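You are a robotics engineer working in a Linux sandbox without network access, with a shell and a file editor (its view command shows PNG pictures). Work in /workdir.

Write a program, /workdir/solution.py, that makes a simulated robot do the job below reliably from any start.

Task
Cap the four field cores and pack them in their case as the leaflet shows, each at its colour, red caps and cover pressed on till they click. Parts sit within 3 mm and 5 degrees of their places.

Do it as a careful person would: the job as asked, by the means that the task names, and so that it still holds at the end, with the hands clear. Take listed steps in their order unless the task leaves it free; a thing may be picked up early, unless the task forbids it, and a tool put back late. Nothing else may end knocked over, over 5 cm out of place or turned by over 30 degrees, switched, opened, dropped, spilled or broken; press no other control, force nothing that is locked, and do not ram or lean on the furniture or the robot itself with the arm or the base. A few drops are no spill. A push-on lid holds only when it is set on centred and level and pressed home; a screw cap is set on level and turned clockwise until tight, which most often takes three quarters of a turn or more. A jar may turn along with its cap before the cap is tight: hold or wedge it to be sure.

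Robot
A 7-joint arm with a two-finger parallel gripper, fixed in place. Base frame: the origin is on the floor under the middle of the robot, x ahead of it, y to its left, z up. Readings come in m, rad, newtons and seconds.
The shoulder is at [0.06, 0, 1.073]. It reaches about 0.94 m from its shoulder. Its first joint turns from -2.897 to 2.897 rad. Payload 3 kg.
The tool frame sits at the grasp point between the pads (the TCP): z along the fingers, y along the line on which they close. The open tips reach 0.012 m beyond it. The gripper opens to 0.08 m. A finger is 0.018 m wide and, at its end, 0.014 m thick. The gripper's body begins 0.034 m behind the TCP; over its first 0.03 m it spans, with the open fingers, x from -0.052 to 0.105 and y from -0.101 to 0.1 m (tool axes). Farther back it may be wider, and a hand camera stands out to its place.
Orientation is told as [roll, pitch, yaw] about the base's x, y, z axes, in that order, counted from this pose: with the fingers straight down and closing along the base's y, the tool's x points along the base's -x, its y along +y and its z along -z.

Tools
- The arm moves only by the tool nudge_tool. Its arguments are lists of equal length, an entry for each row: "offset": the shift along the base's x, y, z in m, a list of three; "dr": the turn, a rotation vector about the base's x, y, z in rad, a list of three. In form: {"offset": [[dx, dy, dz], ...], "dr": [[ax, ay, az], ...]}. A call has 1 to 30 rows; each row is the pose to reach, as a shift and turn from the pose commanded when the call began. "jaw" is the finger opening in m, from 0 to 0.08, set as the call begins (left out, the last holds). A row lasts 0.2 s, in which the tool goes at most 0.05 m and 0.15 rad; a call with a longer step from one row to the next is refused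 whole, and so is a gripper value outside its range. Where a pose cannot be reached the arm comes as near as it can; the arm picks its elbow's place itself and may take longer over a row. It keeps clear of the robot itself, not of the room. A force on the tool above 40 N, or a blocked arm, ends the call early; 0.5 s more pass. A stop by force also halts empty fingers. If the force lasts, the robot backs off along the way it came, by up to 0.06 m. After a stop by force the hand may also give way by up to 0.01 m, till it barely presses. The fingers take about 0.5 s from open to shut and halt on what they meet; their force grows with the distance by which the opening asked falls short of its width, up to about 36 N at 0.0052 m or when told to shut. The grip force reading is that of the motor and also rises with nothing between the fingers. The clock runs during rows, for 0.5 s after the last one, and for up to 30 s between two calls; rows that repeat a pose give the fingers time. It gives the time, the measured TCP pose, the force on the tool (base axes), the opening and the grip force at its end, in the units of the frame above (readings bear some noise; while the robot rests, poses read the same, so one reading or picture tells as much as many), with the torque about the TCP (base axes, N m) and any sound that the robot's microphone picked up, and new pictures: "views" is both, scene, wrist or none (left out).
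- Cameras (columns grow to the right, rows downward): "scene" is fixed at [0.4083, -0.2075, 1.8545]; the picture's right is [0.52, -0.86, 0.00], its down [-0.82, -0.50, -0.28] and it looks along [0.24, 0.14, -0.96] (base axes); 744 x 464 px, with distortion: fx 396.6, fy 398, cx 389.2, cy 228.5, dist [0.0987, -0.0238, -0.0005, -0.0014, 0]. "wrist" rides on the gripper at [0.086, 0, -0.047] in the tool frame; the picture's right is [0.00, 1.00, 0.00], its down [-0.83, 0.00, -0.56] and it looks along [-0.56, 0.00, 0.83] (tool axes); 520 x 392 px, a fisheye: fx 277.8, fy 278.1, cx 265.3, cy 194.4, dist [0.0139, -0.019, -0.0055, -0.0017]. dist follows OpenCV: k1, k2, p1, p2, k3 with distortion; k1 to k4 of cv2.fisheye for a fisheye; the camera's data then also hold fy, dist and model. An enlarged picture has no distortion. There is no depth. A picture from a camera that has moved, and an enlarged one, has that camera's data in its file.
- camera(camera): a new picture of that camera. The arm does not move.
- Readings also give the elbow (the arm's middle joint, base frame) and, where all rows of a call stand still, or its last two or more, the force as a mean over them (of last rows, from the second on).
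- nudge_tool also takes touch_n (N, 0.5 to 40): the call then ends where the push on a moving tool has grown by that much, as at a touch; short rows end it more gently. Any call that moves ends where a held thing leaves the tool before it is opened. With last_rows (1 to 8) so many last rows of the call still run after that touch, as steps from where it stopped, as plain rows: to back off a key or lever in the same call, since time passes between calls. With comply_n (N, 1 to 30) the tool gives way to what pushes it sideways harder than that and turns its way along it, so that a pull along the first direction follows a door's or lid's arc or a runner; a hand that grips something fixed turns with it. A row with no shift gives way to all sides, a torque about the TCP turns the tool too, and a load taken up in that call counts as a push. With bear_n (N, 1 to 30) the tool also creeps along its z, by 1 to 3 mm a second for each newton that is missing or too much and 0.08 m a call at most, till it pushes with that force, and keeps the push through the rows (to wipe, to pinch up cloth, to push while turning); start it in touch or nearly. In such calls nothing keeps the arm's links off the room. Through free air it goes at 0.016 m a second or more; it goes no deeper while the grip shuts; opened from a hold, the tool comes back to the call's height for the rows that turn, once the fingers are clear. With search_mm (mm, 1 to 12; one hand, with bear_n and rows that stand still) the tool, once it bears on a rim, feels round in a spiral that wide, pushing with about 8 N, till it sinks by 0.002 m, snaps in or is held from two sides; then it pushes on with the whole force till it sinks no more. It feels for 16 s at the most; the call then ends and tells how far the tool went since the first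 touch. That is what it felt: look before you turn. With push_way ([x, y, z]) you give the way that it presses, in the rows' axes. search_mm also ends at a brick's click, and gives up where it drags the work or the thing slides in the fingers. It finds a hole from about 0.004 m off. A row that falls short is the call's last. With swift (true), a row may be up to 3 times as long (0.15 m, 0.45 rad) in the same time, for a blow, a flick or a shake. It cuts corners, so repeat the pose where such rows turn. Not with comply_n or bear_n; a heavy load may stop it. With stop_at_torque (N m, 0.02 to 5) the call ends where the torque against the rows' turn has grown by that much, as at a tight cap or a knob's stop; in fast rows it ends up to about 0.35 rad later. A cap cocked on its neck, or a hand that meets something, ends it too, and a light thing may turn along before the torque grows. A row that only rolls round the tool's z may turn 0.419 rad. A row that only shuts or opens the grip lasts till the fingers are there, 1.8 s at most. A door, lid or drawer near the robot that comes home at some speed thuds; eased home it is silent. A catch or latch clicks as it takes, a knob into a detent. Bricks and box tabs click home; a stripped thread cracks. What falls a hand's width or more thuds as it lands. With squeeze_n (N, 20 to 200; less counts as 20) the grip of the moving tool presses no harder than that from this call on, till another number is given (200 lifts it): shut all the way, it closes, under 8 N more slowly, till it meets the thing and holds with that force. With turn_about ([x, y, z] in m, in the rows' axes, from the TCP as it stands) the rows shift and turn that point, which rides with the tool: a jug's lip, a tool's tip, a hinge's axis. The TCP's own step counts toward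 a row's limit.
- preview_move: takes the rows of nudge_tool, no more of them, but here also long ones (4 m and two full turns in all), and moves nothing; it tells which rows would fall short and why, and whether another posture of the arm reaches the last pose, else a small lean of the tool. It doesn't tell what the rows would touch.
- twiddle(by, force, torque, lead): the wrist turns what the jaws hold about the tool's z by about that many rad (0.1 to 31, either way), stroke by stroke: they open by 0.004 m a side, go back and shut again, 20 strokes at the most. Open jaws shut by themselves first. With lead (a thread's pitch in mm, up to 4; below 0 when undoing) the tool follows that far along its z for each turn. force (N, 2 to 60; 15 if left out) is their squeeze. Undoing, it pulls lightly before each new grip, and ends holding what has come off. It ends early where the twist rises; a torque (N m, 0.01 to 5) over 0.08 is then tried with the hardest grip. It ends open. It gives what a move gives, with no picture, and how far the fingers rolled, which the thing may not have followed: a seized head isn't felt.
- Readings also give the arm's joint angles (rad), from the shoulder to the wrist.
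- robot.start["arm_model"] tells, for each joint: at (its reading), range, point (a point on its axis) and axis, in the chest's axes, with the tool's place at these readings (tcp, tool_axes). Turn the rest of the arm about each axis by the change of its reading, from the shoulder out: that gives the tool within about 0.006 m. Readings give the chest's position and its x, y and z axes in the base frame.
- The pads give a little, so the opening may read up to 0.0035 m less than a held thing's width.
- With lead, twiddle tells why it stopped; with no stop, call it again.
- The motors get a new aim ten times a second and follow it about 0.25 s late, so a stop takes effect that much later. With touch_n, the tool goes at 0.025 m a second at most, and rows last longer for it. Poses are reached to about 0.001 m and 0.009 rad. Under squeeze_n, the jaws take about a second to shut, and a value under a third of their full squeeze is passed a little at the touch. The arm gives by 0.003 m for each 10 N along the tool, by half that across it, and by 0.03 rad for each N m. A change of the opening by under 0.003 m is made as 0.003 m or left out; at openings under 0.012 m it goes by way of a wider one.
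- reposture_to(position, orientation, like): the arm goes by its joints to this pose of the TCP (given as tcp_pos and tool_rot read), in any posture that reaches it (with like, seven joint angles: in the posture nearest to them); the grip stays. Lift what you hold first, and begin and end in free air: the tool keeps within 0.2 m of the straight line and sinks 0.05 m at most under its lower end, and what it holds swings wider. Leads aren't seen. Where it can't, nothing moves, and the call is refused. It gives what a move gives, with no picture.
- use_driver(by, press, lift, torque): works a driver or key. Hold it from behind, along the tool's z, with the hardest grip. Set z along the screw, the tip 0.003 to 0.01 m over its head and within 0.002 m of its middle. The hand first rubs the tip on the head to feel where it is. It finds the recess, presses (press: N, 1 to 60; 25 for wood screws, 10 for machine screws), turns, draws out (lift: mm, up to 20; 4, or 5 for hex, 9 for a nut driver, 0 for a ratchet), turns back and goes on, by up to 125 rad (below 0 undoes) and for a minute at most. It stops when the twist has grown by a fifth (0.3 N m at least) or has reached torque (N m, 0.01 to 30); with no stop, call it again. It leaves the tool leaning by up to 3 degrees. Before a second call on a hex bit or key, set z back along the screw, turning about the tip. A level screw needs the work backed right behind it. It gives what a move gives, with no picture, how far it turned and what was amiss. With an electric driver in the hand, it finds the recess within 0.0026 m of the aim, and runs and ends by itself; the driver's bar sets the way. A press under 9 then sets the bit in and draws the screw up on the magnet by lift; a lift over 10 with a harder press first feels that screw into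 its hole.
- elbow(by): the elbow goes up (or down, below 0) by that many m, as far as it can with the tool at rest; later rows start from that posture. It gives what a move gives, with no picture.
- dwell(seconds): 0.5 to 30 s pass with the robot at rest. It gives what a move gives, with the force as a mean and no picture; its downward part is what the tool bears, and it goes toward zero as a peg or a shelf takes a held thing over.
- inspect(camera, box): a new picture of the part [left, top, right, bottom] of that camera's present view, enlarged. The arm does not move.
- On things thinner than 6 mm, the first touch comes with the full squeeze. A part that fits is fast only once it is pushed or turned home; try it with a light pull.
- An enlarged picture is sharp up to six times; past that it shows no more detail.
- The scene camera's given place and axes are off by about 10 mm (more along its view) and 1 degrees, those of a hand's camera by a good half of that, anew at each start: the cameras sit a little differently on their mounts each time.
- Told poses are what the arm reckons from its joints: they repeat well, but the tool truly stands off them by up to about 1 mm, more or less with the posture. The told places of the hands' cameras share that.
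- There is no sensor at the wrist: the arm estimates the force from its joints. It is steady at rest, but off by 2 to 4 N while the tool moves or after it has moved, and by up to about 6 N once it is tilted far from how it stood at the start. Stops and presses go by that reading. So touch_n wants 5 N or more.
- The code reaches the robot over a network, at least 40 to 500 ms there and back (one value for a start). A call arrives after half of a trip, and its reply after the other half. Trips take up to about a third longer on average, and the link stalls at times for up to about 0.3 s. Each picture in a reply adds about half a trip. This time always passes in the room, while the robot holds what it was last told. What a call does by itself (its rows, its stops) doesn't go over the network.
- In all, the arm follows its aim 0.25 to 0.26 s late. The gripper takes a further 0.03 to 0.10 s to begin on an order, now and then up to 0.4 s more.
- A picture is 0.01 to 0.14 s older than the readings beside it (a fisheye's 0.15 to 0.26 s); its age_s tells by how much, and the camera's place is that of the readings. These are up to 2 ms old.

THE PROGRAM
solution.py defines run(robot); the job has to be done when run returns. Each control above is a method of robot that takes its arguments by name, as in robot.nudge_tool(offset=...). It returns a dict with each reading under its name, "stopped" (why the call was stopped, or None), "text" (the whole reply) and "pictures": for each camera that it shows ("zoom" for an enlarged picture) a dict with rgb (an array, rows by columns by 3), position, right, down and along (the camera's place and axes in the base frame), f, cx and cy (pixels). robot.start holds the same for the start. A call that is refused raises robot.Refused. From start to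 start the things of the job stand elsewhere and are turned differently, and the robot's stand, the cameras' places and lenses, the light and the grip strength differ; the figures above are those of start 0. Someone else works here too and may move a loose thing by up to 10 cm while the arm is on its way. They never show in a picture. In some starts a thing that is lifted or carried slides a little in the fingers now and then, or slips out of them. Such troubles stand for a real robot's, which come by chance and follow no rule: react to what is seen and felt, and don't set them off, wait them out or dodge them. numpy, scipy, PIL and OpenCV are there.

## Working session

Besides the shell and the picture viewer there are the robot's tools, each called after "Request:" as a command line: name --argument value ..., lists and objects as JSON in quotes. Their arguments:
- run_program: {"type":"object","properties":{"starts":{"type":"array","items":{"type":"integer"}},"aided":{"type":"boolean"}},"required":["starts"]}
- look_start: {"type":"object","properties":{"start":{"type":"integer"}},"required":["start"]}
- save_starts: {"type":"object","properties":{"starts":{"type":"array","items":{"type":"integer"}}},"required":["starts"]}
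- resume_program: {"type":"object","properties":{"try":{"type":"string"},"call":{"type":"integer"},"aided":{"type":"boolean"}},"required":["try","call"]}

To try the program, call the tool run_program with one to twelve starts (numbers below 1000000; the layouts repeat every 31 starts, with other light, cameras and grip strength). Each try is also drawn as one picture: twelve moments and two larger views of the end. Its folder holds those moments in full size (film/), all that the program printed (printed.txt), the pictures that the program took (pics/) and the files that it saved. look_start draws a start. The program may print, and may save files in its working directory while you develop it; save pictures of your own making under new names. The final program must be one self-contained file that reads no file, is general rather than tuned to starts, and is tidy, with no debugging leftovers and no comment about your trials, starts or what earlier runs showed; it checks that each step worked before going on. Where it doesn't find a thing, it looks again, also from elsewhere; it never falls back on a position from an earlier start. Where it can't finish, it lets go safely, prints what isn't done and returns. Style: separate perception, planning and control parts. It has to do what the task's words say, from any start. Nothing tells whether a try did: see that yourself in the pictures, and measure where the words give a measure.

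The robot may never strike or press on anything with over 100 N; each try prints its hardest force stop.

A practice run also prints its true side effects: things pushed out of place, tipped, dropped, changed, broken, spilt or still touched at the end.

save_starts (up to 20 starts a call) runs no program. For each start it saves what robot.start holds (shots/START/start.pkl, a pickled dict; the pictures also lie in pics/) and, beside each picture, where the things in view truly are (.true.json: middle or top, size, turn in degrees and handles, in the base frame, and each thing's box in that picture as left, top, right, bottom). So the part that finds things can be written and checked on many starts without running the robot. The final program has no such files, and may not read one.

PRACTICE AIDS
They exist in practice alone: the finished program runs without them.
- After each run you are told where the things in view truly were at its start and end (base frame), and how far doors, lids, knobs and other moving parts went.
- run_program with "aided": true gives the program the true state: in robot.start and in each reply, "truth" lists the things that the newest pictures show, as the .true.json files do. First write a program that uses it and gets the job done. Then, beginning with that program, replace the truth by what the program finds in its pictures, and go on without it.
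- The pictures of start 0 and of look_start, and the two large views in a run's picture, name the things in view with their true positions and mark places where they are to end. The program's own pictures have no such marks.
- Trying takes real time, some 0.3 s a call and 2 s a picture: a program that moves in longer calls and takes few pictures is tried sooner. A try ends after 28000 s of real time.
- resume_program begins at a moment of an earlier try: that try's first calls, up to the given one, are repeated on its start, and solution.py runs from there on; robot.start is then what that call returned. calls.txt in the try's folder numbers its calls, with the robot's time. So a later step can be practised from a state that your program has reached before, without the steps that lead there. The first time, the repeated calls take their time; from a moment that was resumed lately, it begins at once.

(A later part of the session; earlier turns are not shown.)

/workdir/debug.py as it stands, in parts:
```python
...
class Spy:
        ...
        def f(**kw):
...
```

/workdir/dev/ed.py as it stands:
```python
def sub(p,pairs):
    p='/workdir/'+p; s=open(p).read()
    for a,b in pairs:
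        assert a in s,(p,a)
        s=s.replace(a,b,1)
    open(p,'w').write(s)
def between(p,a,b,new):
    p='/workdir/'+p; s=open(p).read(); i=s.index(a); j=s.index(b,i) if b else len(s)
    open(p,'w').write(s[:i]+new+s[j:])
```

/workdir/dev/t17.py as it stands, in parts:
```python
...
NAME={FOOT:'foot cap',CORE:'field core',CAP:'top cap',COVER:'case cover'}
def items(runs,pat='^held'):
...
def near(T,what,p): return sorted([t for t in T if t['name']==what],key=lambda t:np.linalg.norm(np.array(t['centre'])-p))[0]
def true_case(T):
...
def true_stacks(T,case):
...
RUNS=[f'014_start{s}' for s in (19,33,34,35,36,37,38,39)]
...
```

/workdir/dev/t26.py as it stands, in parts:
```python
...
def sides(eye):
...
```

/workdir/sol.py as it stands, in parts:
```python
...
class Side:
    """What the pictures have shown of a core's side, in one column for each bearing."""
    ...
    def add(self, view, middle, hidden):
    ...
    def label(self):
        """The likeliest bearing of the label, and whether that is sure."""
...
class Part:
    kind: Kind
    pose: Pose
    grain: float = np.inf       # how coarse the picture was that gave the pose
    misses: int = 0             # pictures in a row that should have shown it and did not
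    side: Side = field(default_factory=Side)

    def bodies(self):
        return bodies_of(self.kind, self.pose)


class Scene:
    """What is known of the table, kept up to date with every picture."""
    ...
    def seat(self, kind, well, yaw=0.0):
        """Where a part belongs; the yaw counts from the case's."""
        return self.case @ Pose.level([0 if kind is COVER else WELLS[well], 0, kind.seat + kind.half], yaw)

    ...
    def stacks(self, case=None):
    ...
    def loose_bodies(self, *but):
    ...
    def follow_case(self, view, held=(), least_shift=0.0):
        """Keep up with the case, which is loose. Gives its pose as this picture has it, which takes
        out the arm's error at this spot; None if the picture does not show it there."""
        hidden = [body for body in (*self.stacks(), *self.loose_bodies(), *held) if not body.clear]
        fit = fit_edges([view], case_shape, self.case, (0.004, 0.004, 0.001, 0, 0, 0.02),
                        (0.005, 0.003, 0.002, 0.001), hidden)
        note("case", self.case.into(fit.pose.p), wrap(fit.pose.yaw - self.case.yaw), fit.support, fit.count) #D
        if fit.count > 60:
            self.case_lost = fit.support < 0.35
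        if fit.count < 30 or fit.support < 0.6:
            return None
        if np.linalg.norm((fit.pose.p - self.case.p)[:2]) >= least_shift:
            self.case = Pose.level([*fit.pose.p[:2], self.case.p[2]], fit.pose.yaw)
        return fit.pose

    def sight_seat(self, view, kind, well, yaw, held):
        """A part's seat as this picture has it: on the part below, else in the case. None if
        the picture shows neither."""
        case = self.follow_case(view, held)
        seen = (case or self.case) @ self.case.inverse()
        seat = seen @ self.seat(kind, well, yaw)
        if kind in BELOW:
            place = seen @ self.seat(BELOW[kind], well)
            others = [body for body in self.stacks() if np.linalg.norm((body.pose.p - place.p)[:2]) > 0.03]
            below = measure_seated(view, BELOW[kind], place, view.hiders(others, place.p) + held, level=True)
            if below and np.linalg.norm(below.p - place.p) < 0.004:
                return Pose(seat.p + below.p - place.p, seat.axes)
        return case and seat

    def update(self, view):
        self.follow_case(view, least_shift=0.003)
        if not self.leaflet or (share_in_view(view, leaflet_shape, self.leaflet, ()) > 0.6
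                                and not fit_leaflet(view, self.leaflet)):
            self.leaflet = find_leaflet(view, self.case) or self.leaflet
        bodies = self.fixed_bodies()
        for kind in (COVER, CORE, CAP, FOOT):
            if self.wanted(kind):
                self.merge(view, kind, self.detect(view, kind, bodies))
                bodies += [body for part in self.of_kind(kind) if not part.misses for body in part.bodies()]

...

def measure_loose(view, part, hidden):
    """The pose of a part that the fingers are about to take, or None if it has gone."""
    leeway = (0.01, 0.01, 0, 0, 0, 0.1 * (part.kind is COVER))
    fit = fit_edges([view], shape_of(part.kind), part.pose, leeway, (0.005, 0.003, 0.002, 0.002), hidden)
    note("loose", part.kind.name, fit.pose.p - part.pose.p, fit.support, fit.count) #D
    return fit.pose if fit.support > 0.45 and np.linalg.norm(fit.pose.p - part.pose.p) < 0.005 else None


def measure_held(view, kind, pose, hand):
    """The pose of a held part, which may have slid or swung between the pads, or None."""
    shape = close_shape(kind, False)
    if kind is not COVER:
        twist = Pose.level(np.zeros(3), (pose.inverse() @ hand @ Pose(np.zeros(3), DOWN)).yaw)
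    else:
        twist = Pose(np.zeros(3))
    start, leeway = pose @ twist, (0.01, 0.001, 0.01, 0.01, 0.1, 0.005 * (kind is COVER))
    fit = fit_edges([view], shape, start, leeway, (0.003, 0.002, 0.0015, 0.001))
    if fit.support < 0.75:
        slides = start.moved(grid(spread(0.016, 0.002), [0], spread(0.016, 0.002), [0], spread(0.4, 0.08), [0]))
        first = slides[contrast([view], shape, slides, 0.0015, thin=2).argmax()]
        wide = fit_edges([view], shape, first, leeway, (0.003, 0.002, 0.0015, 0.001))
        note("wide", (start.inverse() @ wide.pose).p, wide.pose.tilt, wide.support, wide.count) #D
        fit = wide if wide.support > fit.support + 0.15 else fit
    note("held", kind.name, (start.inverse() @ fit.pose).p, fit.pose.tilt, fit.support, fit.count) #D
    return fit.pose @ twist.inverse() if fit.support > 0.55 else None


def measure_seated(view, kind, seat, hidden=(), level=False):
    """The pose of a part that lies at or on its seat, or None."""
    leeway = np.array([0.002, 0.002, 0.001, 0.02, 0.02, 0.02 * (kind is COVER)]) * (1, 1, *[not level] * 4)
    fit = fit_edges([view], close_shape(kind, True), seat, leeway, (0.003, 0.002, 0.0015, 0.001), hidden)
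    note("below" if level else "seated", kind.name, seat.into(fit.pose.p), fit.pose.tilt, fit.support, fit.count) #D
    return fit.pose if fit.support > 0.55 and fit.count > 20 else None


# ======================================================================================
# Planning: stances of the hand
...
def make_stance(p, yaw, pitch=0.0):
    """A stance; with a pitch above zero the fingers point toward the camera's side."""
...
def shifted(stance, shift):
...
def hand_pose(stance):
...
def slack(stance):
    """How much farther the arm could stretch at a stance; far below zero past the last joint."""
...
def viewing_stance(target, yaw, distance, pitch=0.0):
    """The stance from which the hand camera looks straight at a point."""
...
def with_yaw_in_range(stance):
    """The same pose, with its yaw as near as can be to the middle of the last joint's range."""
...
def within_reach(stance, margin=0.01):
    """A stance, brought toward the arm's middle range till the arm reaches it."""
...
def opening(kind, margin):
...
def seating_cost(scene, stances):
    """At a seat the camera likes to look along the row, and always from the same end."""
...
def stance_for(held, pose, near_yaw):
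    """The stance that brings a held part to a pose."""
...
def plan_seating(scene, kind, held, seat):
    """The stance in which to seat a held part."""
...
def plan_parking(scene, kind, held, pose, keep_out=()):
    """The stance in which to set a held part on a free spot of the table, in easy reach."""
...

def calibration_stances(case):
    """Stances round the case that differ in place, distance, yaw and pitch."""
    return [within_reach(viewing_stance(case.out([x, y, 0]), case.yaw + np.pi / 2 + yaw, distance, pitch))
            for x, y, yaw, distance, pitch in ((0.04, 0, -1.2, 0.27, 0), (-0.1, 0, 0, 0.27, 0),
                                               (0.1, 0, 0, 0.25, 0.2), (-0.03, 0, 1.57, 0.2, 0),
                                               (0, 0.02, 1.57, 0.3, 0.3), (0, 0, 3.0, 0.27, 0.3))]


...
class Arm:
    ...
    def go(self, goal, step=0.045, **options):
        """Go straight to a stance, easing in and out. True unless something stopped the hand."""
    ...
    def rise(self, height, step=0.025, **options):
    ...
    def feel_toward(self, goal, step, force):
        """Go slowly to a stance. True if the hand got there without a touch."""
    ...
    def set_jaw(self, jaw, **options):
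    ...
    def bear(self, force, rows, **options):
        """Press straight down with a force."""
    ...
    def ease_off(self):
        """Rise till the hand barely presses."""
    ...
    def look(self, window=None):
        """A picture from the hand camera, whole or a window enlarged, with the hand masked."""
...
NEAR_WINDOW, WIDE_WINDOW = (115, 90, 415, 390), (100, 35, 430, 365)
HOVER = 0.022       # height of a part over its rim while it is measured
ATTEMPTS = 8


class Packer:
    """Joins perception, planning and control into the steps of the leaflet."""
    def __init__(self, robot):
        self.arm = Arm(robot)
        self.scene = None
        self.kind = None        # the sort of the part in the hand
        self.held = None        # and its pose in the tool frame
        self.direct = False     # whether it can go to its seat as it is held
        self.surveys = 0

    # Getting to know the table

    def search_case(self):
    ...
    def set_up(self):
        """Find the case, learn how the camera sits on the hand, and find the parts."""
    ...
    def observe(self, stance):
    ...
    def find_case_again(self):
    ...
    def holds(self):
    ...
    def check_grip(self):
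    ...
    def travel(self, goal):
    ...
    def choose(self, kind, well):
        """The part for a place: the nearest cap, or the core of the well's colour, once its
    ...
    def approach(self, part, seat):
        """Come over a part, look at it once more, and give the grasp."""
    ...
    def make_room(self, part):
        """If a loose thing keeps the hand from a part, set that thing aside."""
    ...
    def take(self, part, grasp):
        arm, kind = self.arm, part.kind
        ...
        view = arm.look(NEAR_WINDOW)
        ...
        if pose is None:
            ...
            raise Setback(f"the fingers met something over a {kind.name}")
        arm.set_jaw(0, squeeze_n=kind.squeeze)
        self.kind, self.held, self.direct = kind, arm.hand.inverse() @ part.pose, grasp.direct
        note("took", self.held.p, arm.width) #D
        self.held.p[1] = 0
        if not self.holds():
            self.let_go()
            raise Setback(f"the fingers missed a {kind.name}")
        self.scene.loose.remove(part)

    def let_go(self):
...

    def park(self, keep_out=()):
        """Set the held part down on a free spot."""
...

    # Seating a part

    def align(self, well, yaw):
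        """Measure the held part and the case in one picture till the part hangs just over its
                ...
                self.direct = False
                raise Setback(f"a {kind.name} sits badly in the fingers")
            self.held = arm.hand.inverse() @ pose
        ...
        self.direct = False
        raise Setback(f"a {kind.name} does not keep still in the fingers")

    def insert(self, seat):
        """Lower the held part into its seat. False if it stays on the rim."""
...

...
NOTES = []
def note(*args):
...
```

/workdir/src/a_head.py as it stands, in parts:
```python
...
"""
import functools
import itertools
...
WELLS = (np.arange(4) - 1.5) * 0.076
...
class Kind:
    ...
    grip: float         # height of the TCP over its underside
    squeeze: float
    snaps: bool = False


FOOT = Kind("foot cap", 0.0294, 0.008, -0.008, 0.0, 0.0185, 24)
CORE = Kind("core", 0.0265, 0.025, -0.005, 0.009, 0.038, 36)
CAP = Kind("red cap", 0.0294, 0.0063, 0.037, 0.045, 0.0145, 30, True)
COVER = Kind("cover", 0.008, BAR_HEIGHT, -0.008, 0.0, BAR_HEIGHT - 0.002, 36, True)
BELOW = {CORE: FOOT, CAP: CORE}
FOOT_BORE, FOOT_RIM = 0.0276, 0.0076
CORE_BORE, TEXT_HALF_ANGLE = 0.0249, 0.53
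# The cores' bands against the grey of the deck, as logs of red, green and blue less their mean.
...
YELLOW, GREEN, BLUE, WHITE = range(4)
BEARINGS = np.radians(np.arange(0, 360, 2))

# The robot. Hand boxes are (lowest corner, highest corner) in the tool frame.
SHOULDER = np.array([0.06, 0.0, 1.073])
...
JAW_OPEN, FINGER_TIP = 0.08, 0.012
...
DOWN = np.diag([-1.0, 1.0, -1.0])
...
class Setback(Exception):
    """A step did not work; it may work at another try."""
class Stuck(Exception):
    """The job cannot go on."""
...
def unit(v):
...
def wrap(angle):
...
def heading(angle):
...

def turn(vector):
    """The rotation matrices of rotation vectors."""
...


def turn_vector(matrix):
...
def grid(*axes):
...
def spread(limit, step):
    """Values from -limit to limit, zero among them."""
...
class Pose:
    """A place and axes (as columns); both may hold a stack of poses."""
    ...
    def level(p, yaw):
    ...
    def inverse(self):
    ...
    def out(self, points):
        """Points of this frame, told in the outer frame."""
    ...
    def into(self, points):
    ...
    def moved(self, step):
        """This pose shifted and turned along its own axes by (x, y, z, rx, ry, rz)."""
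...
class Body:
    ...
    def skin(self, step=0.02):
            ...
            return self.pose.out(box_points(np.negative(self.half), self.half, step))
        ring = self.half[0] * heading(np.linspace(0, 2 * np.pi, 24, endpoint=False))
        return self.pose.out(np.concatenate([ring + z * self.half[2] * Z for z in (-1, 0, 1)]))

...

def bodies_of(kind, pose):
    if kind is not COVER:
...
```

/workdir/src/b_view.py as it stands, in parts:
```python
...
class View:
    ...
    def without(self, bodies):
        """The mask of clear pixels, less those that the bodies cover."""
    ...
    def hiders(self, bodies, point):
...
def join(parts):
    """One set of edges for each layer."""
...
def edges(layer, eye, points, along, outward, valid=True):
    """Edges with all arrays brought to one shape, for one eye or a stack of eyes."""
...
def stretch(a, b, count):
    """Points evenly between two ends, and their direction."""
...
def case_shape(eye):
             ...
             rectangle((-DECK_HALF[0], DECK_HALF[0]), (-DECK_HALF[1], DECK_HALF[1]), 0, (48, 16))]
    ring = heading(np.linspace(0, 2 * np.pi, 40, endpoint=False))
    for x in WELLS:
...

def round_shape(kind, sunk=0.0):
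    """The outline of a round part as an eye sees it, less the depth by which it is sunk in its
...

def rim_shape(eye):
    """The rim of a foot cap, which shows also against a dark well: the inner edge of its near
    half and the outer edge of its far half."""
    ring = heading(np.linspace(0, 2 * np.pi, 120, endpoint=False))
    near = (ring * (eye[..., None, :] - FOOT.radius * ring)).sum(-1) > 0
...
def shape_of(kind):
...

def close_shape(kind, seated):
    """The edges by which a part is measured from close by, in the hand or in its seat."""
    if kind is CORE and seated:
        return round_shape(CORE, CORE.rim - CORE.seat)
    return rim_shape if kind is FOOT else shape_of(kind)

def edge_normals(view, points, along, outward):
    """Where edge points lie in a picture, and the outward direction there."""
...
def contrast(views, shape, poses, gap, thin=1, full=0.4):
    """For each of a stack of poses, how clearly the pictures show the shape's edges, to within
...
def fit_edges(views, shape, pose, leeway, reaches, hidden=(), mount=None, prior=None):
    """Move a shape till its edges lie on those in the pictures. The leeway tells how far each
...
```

```bash
cd /workdir/dev; cat > e1.py <<'E'
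from ed import *
sub('src/a_head.py',[
('''    squeeze: float
    snaps: bool = False''','''    squeeze: float
    bevel: float = 0.0  # by how much its lower edge is cut back
    snaps: bool = False'''),
('''0.0185, 24)''','''0.0185, 24, 0.0003)'''),
('''0.038, 36)''','''0.038, 36, 0.0006)'''),
('''0.0145, 30, True)''','''0.0145, 30, 0.0002, True)'''),
('''- 0.002, 36, True)''','''- 0.002, 36, snaps=True)'''),
('''FOOT_BORE, FOOT_RIM = 0.0276, 0.0076
CORE_BORE, TEXT_HALF_ANGLE = 0.0249, 0.53''','''FOOT_BORE, FOOT_RIM = 0.0276, 0.0078
CORE_BORE, BAND_TOP, TEXT_HALF_ANGLE = 0.0251, 0.018, 0.53'''),
])
between('src/b_view.py','def round_shape','def rim_shape','''def round_shape(kind):
    """The outline of a round part as an eye sees it; for a core also the rim round its soil."""
    layer = {FOOT: "light", CAP: "unred", CORE: "colour"}[kind]
    steps = np.linspace(-1, 1, 42)[1:-1]
    heights, _ = stretch(-kind.half * Z, kind.half * Z, int(kind.half / 0.002))

    def shape(eye):
        bearing = np.arctan2(eye[..., 1:2], eye[..., :1])
        away = np.hypot(eye[..., :1], eye[..., 1:2])
        graze = np.arccos(np.minimum(kind.radius / (away + 1e-9), 1))
        parts = []
        for end, radius in ((1, kind.radius), (-1, kind.radius - kind.bevel)):
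            face_seen = end * eye[..., 2:] > kind.half
            ring = heading(np.where(face_seen, bearing + np.pi + steps * (np.pi - graze),
                                    bearing + steps * graze))
            outward = np.where(face_seen[..., None], ring, unit(ring + end * Z))
            parts.append(edges(layer, eye, radius * ring + end * kind.half * Z,
                               np.cross(Z, ring), outward, face_seen | (graze > 0.5)))
            side = heading(bearing + end * graze)
            parts.append(edges(layer, eye, kind.radius * side + heights, Z, side, graze > 0.5))
        if kind is CORE:
            ring = circle(100)
            parts[0].valid = np.zeros_like(parts[0].valid)
            parts.append(edges("blue", eye, CORE_BORE * ring + kind.half * Z, np.cross(Z, ring), ring,
                               eye[..., 2:] > kind.half + 0.1 * away))
        return join(parts)

    return shape


def band_shape(eye):
    """The top of a core, by edges that no shadow shifts: on the near side the upper edge of its
    band, on the far side the rim round its soil."""
    ring = circle(160)
    facing = (ring * unit((eye[..., None, :] - CORE.radius * ring) * (X + Y))).sum(-1)
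    along = np.cross(Z, ring)
    return [edges("colour", eye, CORE.radius * ring + BAND_TOP * Z, along, Z, facing > 0.15),
            edges("blue", eye, CORE_BORE * ring + CORE.half * Z, along, ring, facing < -0.5)]


''')
sub('src/b_view.py',[
('''        return round_shape(CORE, CORE.rim - CORE.seat)''','''        return band_shape'''),
('''ring = heading(np.linspace(0, 2 * np.pi, 120, endpoint=False))''','ring = circle(120)'),
('''ring = heading(np.linspace(0, 2 * np.pi, 40, endpoint=False))''','ring = circle(40)'),
])
sub('src/a_head.py',[
('''def turn(vector):''','''def circle(count):
    return heading(np.linspace(0, 2 * np.pi, count, endpoint=False))


def turn(vector):'''),
('''self.half[0] * heading(np.linspace(0, 2 * np.pi, 24, endpoint=False))''','self.half[0] * circle(24)'),
])
between('src/d_parts.py','def measure_loose',None,'''def measure_loose(view, part, hidden):
    """The pose of a part that the fingers are about to take, or None if it has gone."""
    leeway = (0.01, 0.01, 0, 0, 0, 0.1 * (part.kind is COVER))
    fit = fit_edges([view], shape_of(part.kind), part.pose, leeway, (0.005, 0.003, 0.002, 0.002), hidden)
    note("loose", part.kind.name, fit.pose.p - part.pose.p, fit.support, fit.count) #D
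    found = fit.support > (0.45 if part.kind is CORE else 0.65)
    return fit.pose if found and np.linalg.norm(fit.pose.p - part.pose.p) < 0.005 else None


def measure_held(view, kind, pose, hand):
    """The pose of a held part, which may have slid or swung between the pads, or None. A swing
    that is too small to be told from the error of the measurement is left out."""
    shape, reaches = close_shape(kind, False), (0.003, 0.002, 0.0015, 0.001)
    twist = Pose.level(np.zeros(3), (kind is not COVER) * (pose.inverse() @ hand @ Pose(np.zeros(3), DOWN)).yaw)
    start, leeway = pose @ twist, (0.01, 0.001, 0.01, 0.01, 0.1, 0.005 * (kind is COVER))
    fit = fit_edges([view], shape, start, leeway, reaches)
    if fit.support < 0.75:
        slides = start.moved(grid(spread(0.016, 0.002), [0], spread(0.016, 0.002), [0], spread(0.4, 0.08), [0]))
        first = slides[contrast([view], shape, slides, 0.0015, thin=2).argmax()]
        wide = fit_edges([view], shape, first, leeway, reaches)
        note("wide", (start.inverse() @ wide.pose).p, wide.pose.tilt, wide.support, wide.count) #D
        fit = wide if wide.support > fit.support + 0.15 else fit
    note("held", kind.name, (start.inverse() @ fit.pose).p, fit.pose.tilt, fit.support, fit.count) #D
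    if fit.support < 0.55:
        return None
    swung = abs(turn_vector(start.axes.T @ fit.pose.axes)[1]) > 0.04
    return fit.pose @ twist.inverse() if swung else Pose(fit.pose.p, pose.axes)


def measure_seated(view, kind, seat, hidden=()):
    """The pose of a part that lies level and at full depth in its seat, or None."""
    leeway = (0.002, 0.002, 0, 0, 0, 0.02 * (kind is COVER))
    fit = fit_edges([view], close_shape(kind, True), seat, leeway, (0.002, 0.002, 0.0015, 0.001), hidden)
    note("seated", kind.name, seat.into(fit.pose.p), fit.support, fit.count) #D
    return fit.pose if fit.support > 0.55 and fit.count > 20 else None
''')
between('src/d_parts.py','    def sight_seat','    def update','''    def at(self, kind, well):
        """The part of a sort that is seated at a well, or None."""
        return next((part for part in self.seated if part.kind is kind and part.well == well), None)

    def sight_seated(self, view, part, case, held=()):
        """Keep up with a seated part, which has some play. Gives its pose as this picture has it,
        or None if the picture does not show it within that play."""
        place = case @ part.pose
        others = [body for body in self.stacks() if np.linalg.norm((body.pose.p - place.p)[:2]) > 0.03]
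        hidden = [] if part.kind is COVER else view.hiders(others, place.p)
        pose = measure_seated(view, part.kind, place, [*hidden, *held])
        if pose is None or np.linalg.norm((case.into(pose.p) - home_of(part.kind, part.well))[:2]) > PLAY:
            return None
        part.pose = case.inverse() @ pose
        return pose

    def sight_seat(self, view, kind, well, yaw, held):
        """A part's seat as this picture has it: on the part below, else in the case. None if
        the picture shows neither. Through the cover only the red caps show well."""
        if kind is COVER:
            return self.seat(kind, well, yaw) if self.caps_show(view, held) else None
        case = self.follow_case(view, held)
        seat = (case or self.case) @ Pose.level(home_of(kind, well), yaw)
        if kind in BELOW:
            below = self.at(BELOW[kind], well)
            seen = self.sight_seated(view, below, case or self.case, held)
            seat.p[:2] = (case or self.case).out(below.pose.p)[:2]
            if seen:
                return seat
        return case and seat

    def caps_show(self, view, held):
        """Whether a picture shows the seated red caps where they are taken to be."""
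        view.clear = view.without([body for body in held if not body.clear])
        scores = [contrast([view], shape_of(CAP), (self.case @ part.pose).moved(np.zeros((1, 6))), 0.003, full=0.04)[0]
                  for part in self.seated if part.kind is CAP]
        note("caps", scores) #D
        return max(scores) > 0.6 and min(scores) > -0.3

    def label_errors(self, views):
        """By how much each seated core is turned from having its label to the front; None for
        a core whose label does not show well."""
        errors = {}
        for core in (part for part in self.seated if part.kind is CORE):
            middle, side = self.case.out(core.pose.p), Side()
            others = [body for body in self.stacks() if np.linalg.norm((body.pose.p - middle)[:2]) > 0.03]
            for view in views:
                side.add(view, middle, view.hiders(others, middle))
            bearing, sure = side.label()
            note("turned", core.well, wrap(bearing + np.pi / 2 - self.case.yaw), sure) #D
            errors[core.well] = wrap(bearing + np.pi / 2 - self.case.yaw) if sure else None
        return errors

''')
sub('src/d_parts.py',[
('''    side: Side = field(default_factory=Side)
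''','''    side: Side = field(default_factory=Side)
    well: int = None            # where it is seated
'''),
('''self.case @ Pose.level([0 if kind is COVER else WELLS[well], 0, kind.seat + kind.half], yaw)''','self.case @ Pose.level(home_of(kind, well), yaw)'),
('''        hidden = [body for body in (*self.stacks(), *self.loose_bodies(), *held) if not body.clear]
''','''        if self.at(COVER, None):
            return None
        hidden = [body for body in (*self.stacks(), *self.loose_bodies(), *held) if not body.clear]
'''),
])
sub('src/a_head.py',[
('''BEARINGS = np.radians(np.arange(0, 360, 2))
''','''BEARINGS = np.radians(np.arange(0, 360, 2))
PLAY, LABEL_PLAY = 0.003, 0.065     # how far a seated part may be off, and a core turned
'''),
('''def bodies_of(kind, pose):''','''def home_of(kind, well):
    """A part's place in the case's frame."""
    return np.array([0 if kind is COVER else WELLS[well], 0, kind.seat + kind.half])


def bodies_of(kind, pose):'''),
])
sub('src/h_plan.py',[
('''def calibration_stances(case):''','''def label_stances(case):
    """Stances from which the camera sees the fronts of the seated cores, two at a time."""
    return [within_reach(viewing_stance(case.out([x, -CORE.radius, 0.02]), case.yaw + np.pi / 2, 0.19))
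            for x in (WELLS[:2].mean(), WELLS[2:].mean())]


def stance_at_seat(scene, kind, pose, askew=0.0):
    """The stance in which the fingers hold a seated part from the front and the back."""
    stances = with_yaw_in_range(make_stance(pose.p + (kind.grip - kind.half) * Z,
                                            scene.case.yaw + askew + np.array([0, np.pi])))
    return stances[np.argmax(np.minimum(slack(stances), 0.005) - 0.2 * seating_cost(scene, stances))]


def calibration_stances(case):'''),
])
between('src/p_job.py','    def park','    # Seating a part','''    def set_down(self, height):
        """Lower the held part by feel, at most by this height, and let it go."""
        arm, kind = self.arm, self.kind
        arm.feel_toward(shifted(arm.aim, -height * Z), 0.002, 5)
        self.check_grip()
        pose = arm.hand @ self.held
        self.let_go()
        self.scene.loose.append(Part(kind, Pose.level([*pose.p[:2], self.scene.table + kind.half], pose.yaw)))

    def park(self, keep_out=()):
        """Set the held part down on a free spot."""
        stance = plan_parking(self.scene, self.kind, self.held, self.arm.hand @ self.held, keep_out)
        height = 0.09 if self.scene.case_lost else 0.014
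        self.travel(shifted(stance, height * Z))
        self.set_down(height + 0.002)

    def grip_seated(self, part, askew=0.0):
        """Take hold of a part that is in the case."""
        arm, kind, pose = self.arm, part.kind, self.scene.case @ part.pose
        stance = stance_at_seat(self.scene, kind, pose, askew)
        self.travel(shifted(stance, 0.06 * Z))
        arm.go(shifted(stance, 0.03 * Z), jaw=opening(kind, 0.007))
        arm.feel_toward(shifted(stance, (kind is FOOT) * 0.003 * Z), 0.003, 7)
        self.close_on(kind, pose)

''')
sub('src/p_job.py',[
('''        arm.set_jaw(0, squeeze_n=kind.squeeze)
        self.kind, self.held, self.direct = kind, arm.hand.inverse() @ part.pose, grasp.direct
        note("took", self.held.p, arm.width) #D
        self.held.p[1] = 0
        if not self.holds():
            self.let_go()
            raise Setback(f"the fingers missed a {kind.name}")
        self.scene.loose.remove(part)
''','''        self.close_on(kind, pose)
        self.direct = grasp.direct
        self.scene.loose.remove(part)

    def close_on(self, kind, pose):
        arm = self.arm
        arm.set_jaw(0, squeeze_n=kind.squeeze)
        self.kind, self.held = kind, arm.hand.inverse() @ pose
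        note("took", self.held.p, arm.width) #D
        self.held.p[1] = 0
        if not self.holds():
            self.let_go()
            raise Setback(f"the fingers missed a {kind.name}")
''')])
between('src/p_job.py','    def insert',None,'''    def insert(self, seat, searching):
        """Lower the held part into its seat. False if it stays on the rim."""
        arm, kind = self.arm, self.kind
        home = stance_for(self.held, seat, arm.stance[5])
        arm.go(shifted(home, (kind.rim - kind.seat + 0.005) * Z), step=0.01)
        self.check_grip()
        lowest = max(home[2] - 0.001, self.scene.case.p[2] + FINGER_TIP + 0.001)
        arm.feel_toward(shifted(home, (lowest - home[2]) * Z), 0.0015, 12)
        note("touch", (arm.stance - home), arm.force) #D
        self.check_grip()
        if searching and arm.stance[2] > lowest + SHORTFALL[kind]:
            arm.bear(10, 5, search_mm=3)
            note("search", (arm.stance - home), arm.force) #D
            self.check_grip()
        return arm.stance[2] < lowest + SHORTFALL[kind]

    def press(self, snaps):
        """Press the held part till it has clicked."""
        arm = self.arm
        for force in (24, 29):
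            arm.bear(force, 8)
            note("press", arm.stance, arm.force, arm.snaps - snaps) #D
            arm.ease_off()
            if arm.snaps > snaps:
                return True
        return False

    def sits_well(self, part):
        """Look at a part that has just been seated, if need be from two more sides."""
        arm, scene = self.arm, self.scene
        for askew in (0, 0.8, -1.6):
            if askew:
                self.travel(within_reach(arm.aim + askew * np.eye(6)[5]))
            view = arm.look(WIDE_WINDOW)
            if scene.sight_seated(view, part, scene.follow_case(view) or scene.case):
                return True
        return False

    def seat(self, well):
        arm, scene, kind = self.arm, self.scene, self.kind
        self.direct = False
        stance = plan_seating(scene, kind, self.held, scene.seat(kind, well))
        yaw = (hand_pose(stance) @ self.held).yaw - scene.case.yaw
        over = shifted(stance, (kind.rim - kind.seat + HOVER) * Z)
        tallest = max([body.pose.p[2] + body.half[2] - scene.case.p[2] for body in scene.stacks()], default=0)
        self.travel(shifted(over, max(tallest + 0.012 - kind.rim - HOVER, 0) * Z))
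        snaps = arm.snaps
        for attempt in range(4):
            if self.insert(self.align(well, yaw), attempt > 1) and (not kind.snaps or self.press(snaps)):
                break
            arm.rise(over[2] - arm.stance[2], step=0.01)
            self.check_grip()
        else:
            raise Setback(f"a {kind.name} does not go home")
        self.let_go()
        part = Part(kind, Pose.level(home_of(kind, well), yaw), well=well)
        scene.seated.append(part)
        if not self.sits_well(part):
            if kind.snaps:
                self.doubts.append(f"a {kind.name} clicked but does not show in its place")
                return
            scene.seated.remove(part)
            self.grip_seated(part)
            self.direct = True
            raise Setback(f"a {kind.name} does not sit well")

    # The steps of the job

    def install(self, kind, well):
        """Fetch a part and put it in its place."""
        while not self.scene.at(kind, well):
            if self.kind and not self.direct:
                self.park()
            if self.scene.case_lost:
                self.find_case_again()
            if not self.kind:
                part = self.choose(kind, well)
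                self.make_room(part)
                self.take(part, self.approach(part, self.scene.seat(kind, well)))
            if self.direct:
                self.seat(well)
            else:
                self.spend_attempt(f"a {kind.name} has to be taken anew")

    def face_labels(self):
        """Turn each core whose label does not face the front, by its red cap if that is on."""
        scene = self.scene
        errors = scene.label_errors([self.observe(stance) for stance in label_stances(scene.case)])
        wrong = {well: error for well, error in errors.items() if error is None or abs(error) > LABEL_PLAY}
        for well, error in wrong.items():
            angle = np.clip(error or 0.8, -0.8, 0.8)
            self.grip_seated(scene.at(CAP, well) or scene.at(CORE, well), angle / 2)
            self.arm.go(self.arm.aim - angle * np.eye(6)[5])
            self.let_go()
        if wrong:
            raise Setback("a label did not face the front")

    def measure_case(self):
        """Measure the case with the hand turned as it will be when it brings the cover."""
        scene = self.scene
        self.travel(shifted(stance_at_seat(scene, COVER, scene.seat(COVER, None)), 0.06 * Z))
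        if not scene.follow_case(self.arm.look()):
            self.find_case_again()
            raise Setback("the case is not where it was")

    def spend_attempt(self, reason):
        note("SETBACK", reason) #D
        self.attempts -= 1
        if not self.attempts:
            raise Stuck(reason)

    def persist(self, step, *arguments):
        """Do a step, again and again if it meets with setbacks."""
        self.attempts = ATTEMPTS
        while True:
            try:
                return step(*arguments)
            except Setback as setback:
                self.spend_attempt(setback)
                print(f"Trying again: {setback}.")

    def steps(self):
        """The steps of the job, each with its name."""
        def row(kind):
            return [(f"{kind.name} {well + 1}", self.install, kind, well) for well in (3, 2, 1, 0)]

        return [*row(FOOT), *row(CORE), ("label check", self.face_labels),
                *row(CAP), ("last label check", self.face_labels),
                ("case check", self.measure_case), ("cover", self.install, COVER, None)]

    def withdraw(self):
        """Let go safely of whatever is held, and take the hand clear."""
        for release in (self.park, lambda: self.set_down(self.arm.stance[2] - self.scene.table)):
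            if self.kind:
                with contextlib.suppress(Setback):
                    release()
        self.arm.rise(max(1.0 - self.arm.stance[2], 0))


def run(robot):
    packer = Packer(robot)
    steps = packer.steps()
    try:
        packer.set_up()
        while steps:
            packer.persist(*steps[0][1:])
            steps.pop(0)
        print("The case is packed.", *[f"But {doubt}." for doubt in packer.doubts])
    except (Stuck, robot.Refused) as reason:
        print(f"Stopped: {reason}. Not done: {', '.join(step[0] for step in steps)}.")
    packer.withdraw()
''')
sub('src/p_job.py',[
('''ATTEMPTS = 8
''','''SHORTFALL = {FOOT: 0.002, CORE: 0.002, CAP: 0.002, COVER: 0.004}    # more means it is on its rim
ATTEMPTS = 12
'''),
('''        self.surveys = 0
''','''        self.surveys = 0
        self.attempts = ATTEMPTS
        self.doubts = []
'''),
('''                self.direct = False
                raise Setback(f"a {kind.name} sits badly''','''                raise Setback(f"a {kind.name} sits badly'''),
('''        self.direct = False
        raise Setback(f"a {kind.name} does not keep''','''        raise Setback(f"a {kind.name} does not keep'''),
])
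sub('src/a_head.py',[('import functools','import contextlib\nimport functools')])
E
python3 e1.py; cd ..; ./build.sh; cp debug.py solution.py; python3 -m pyflakes final.py 2>/dev/null; python3 -c "import final"
cd dev; cat > t28.py <<'E'
from t17 import *
import sol
# caps_show through the cover: at the true place and at shifted places
for name,i,v,kind,took,T in items(RUNS,'^held cover'):
    case=true_case(T); sc=Scene(case,np.zeros(3),[0,1,2,3])
    for t in T:
        if t['name']=='top cap':
            p=case.into(np.array(t['centre'])); p[2]=CAP.seat+CAP.half; sc.seated.append(Part(CAP,Pose(p)))
    held=bodies_of(COVER,v.hand@Pose(took,DOWN)); out=[]
    for d in ((0,0),(0.002,0.001),(0.006,0),(0,0.006),(0.02,0.02)):
        sc.case=case.moved(np.array([*d,0,0,0,0])); r=sc.caps_show(v,held); out.append((r,sol.NOTES[-1][5:]))
    print(name[-2:],*[f'{a} {np.round(np.array(b[1:-1].split(),float),1)}' for a,b in out])
R={}
for name,i,v,kind,took,T in items(RUNS,'^(loose|seated)'):
    t=near(T,NAME[kind],v.hand.p)
    if kind is COVER: continue
    p=np.array(t['centre']); seated=p[2]>0.76 and kind is not CORE or p[2]>0.775
    H=Pose.level(np.zeros(3),Pose(0,v.hand.axes@DOWN).yaw).axes
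    if seated:
        case=true_case(T); f=fit_edges([v],case_shape,case,(0.004,0.004,0.001,0,0,0.02),(0.005,0.003,0.002,0.001),true_stacks(T,case))
        w=np.argmin(abs(WELLS-case.into(v.hand.p)[0])); p=np.array(near(T,NAME[kind],case.out([WELLS[w],0,0]))['centre'])
        m=measure_seated(v,kind,f.pose@Pose(home_of(kind,w))); off=f.pose.p-case.p
    else: m=measure_loose(v,Part(kind,Pose(np.array([*p[:2],0.7403+kind.half]))),[]); off=0
    s=float(sol.NOTES[-1].split()[-2])
    if m: R.setdefault((kind.name,seated),[]).append(np.r_[((m.p-p-off)@H)[:2]*1000,s])
    else: print('none',name,i,sol.NOTES[-1])
for k,x in R.items(): print(k,len(x),np.round(np.mean(x,0),2),np.round(np.std(x,0),2),np.round(np.min(x,0),2),np.round(np.max(x,0),2))
E
python3 t28.py
```

```text
19 True [0. 1. 0. 0.] True [0. 1. 0. 0.] True [0.  0.7 0.  0. ] False [ 0.   0.2 -0.1  0. ] False [ 0.   0.1 -0.1  0.1]
33 True [0. 1. 1. 0.] True [0.  1.  1.  0.5] True [0.  0.7 0.6 0.5] False [ 0.  -0.   0.2  0. ] False [0.  0.1 0.1 0. ]
34 True [0. 1. 1. 0.] True [0.  1.  0.7 0. ] True [ 0.   0.7  0.3 -0.2] False [0.  0.1 0.2 0. ] False [ 0.   0.2 -0.1 -0. ]
35 True [0. 1. 1. 0.] True [0. 1. 1. 0.] True [0.  0.5 0.9 0. ] False [ 0.   0.3 -0.3  0. ] False [ 0.   0.2 -0.1  0.2]
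35 True [0. 1. 1. 0.] True [0. 1. 1. 0.] True [0.  0.4 0.9 0. ] False [ 0.   0.3 -0.2  0. ] False [ 0.   0.1 -0.1  0. ]
36 True [0. 1. 1. 0.] True [0. 1. 1. 0.] True [0.  0.6 0.6 1. ] False [0.  0.1 0.  0. ] False [0.  0.1 0.1 0. ]
37 True [0. 1. 0. 0.] True [0.  0.9 0.  0. ] True [0.  0.7 0.  0. ] False [ 0.  -0.2 -0.3  0. ] False [ 0.   0.2 -0.1  0.2]
37 True [0. 1. 1. 0.] True [0.  0.8 1.  0. ] True [0.  0.7 1.  0. ] False [ 0.  -0.  -0.2  0. ] False [ 0.  -0.1 -0.1  0. ]
38 True [0. 1. 0. 0.] True [0.  0.9 0.  0. ] True [0.  0.6 0.8 0. ] False [0.  0.1 0.  0. ] False [ 0.   0.2 -0.   0. ]
38 True [0. 1. 1. 0.] True [0.  0.7 1.  0. ] True [0.  0.4 0.8 0. ] False [ 0.   0.2 -0.1  0. ] False [ 0.   0.1 -0.1  0. ]
39 True [0. 1. 1. 1.] True [0.  0.9 1.  1. ] True [0.  0.4 0.7 1. ] False [0.  0.3 0.1 0.3] False [ 0.   0.   0.1 -0.1]
none 014_start34 38 seated core [-0.0025 -0.0013  0.    ] 0.4435 124
none 014_start35 30 seated core [ 0.0014  0.0015 -0.    ] 0.4758 124
('foot cap', np.False_) 38 [1.03 0.34 0.96] [1.05 0.75 0.04] [-0.85 -1.55  0.82] [3.54 1.65 1.  ]
('foot cap', True) 32 [0.33 0.1  0.93] [0.36 0.42 0.05] [-0.28 -0.99  0.8 ] [0.98 0.89 0.98]
('core', np.False_) 35 [0.41 0.58 0.71] [1.38 0.83 0.07] [-2.2  -1.72  0.6 ] [3.42 2.2  0.86]
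('core', np.True_) 30 [ 0.14 -0.09  0.92] [0.39 0.54 0.08] [-0.68 -1.29  0.75] [0.94 0.91 1.  ]
('red cap', np.False_) 37 [0.62 0.24 0.96] [1.12 0.66 0.04] [-1.41 -1.36  0.84] [3.55 1.52 1.  ]
('red cap', True) 32 [-1.44 -0.01  0.77] [0.52 0.46 0.1 ] [-2.61 -1.34  0.63] [-0.17  0.72  0.97]
```

```bash
cd /workdir/dev; cat > e2.py <<'E'
from ed import *
between('src/b_view.py','def band_shape','def rim_shape','''def soil_shape(eye):
    """The rim round a core's soil."""
    ring = circle(100)
    return [edges("blue", eye, CORE_BORE * ring + CORE.half * Z, np.cross(Z, ring), ring,
                  eye[..., 2:] > CORE.half + 0.1 * np.hypot(eye[..., :1], eye[..., 1:2]))]


def band_shape(eye):
    """The upper edge of a core's band, which the shadow of a held cap does not shift."""
    ring = circle(160)
    facing = (ring * unit((eye[..., None, :] - CORE.radius * ring) * (X + Y))).sum(-1)
    return [edges("colour", eye, CORE.radius * ring + BAND_TOP * Z, np.cross(Z, ring), Z, facing > 0.15)]


''')
between('src/b_view.py','        if kind is CORE:\n            ring = circle(100)','        return join(parts)\n\n    return shape','''        if kind is CORE:
            parts[0] = soil_shape(eye)[0]
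''')
between('src/b_view.py','def close_shape','def edge_normals','''def close_shape(kind):
    """The edges by which a part is measured from close by."""
    return rim_shape if kind is FOOT else shape_of(kind)


''')
sub('src/d_parts.py',[
('close_shape(kind, False)','close_shape(kind)'),
('''def measure_seated(view, kind, seat, hidden=()):''','''def measure_seated(view, kind, seat, hidden=(), shaded=False):'''),
('''    fit = fit_edges([view], close_shape(kind, True), seat,''','''    shape = close_shape(kind) if kind is not CORE else band_shape if shaded else soil_shape
    fit = fit_edges([view], shape, seat,'''),
('[*hidden, *held])','[*hidden, *held], shaded=bool(held))'),
('max(scores) > 0.6 and min(scores) > -0.3','max(scores) > 0.6'),
])
sub('src/a_head.py',[('0.0063, 0.037, 0.045','0.0063, 0.0358, 0.045')])
sub('src/p_job.py',[('CAP: 0.002,','CAP: 0.0027,')])
E
python3 e2.py; cd ..; ./build.sh; cp debug.py solution.py; cd dev; python3 t28.py | tail -7
```

```text
39 True [0. 1. 1. 1.] True [0.  0.9 1.  1. ] True [0.  0.3 0.7 1. ] False [0.  0.3 0.1 0.2] False [ 0.   0.1  0.1 -0.1]
('foot cap', np.False_) 38 [1.03 0.34 0.96] [1.05 0.75 0.04] [-0.85 -1.55  0.82] [3.54 1.65 1.  ]
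('foot cap', True) 32 [0.33 0.1  0.93] [0.36 0.42 0.05] [-0.28 -0.99  0.8 ] [0.98 0.89 0.98]
('core', np.False_) 35 [0.41 0.58 0.71] [1.38 0.83 0.07] [-2.2  -1.72  0.6 ] [3.42 2.2  0.86]
('core', np.True_) 32 [-0.09 -0.03  0.92] [0.49 0.47 0.08] [-0.98 -0.94  0.72] [1.09 0.91 1.  ]
('red cap', np.False_) 37 [0.62 0.24 0.96] [1.12 0.66 0.04] [-1.41 -1.36  0.84] [3.55 1.52 1.  ]
('red cap', True) 32 [-0.81 -0.1   0.83] [0.57 0.37 0.08] [-2.21 -0.96  0.7 ] [0.49 0.5  0.97]
```

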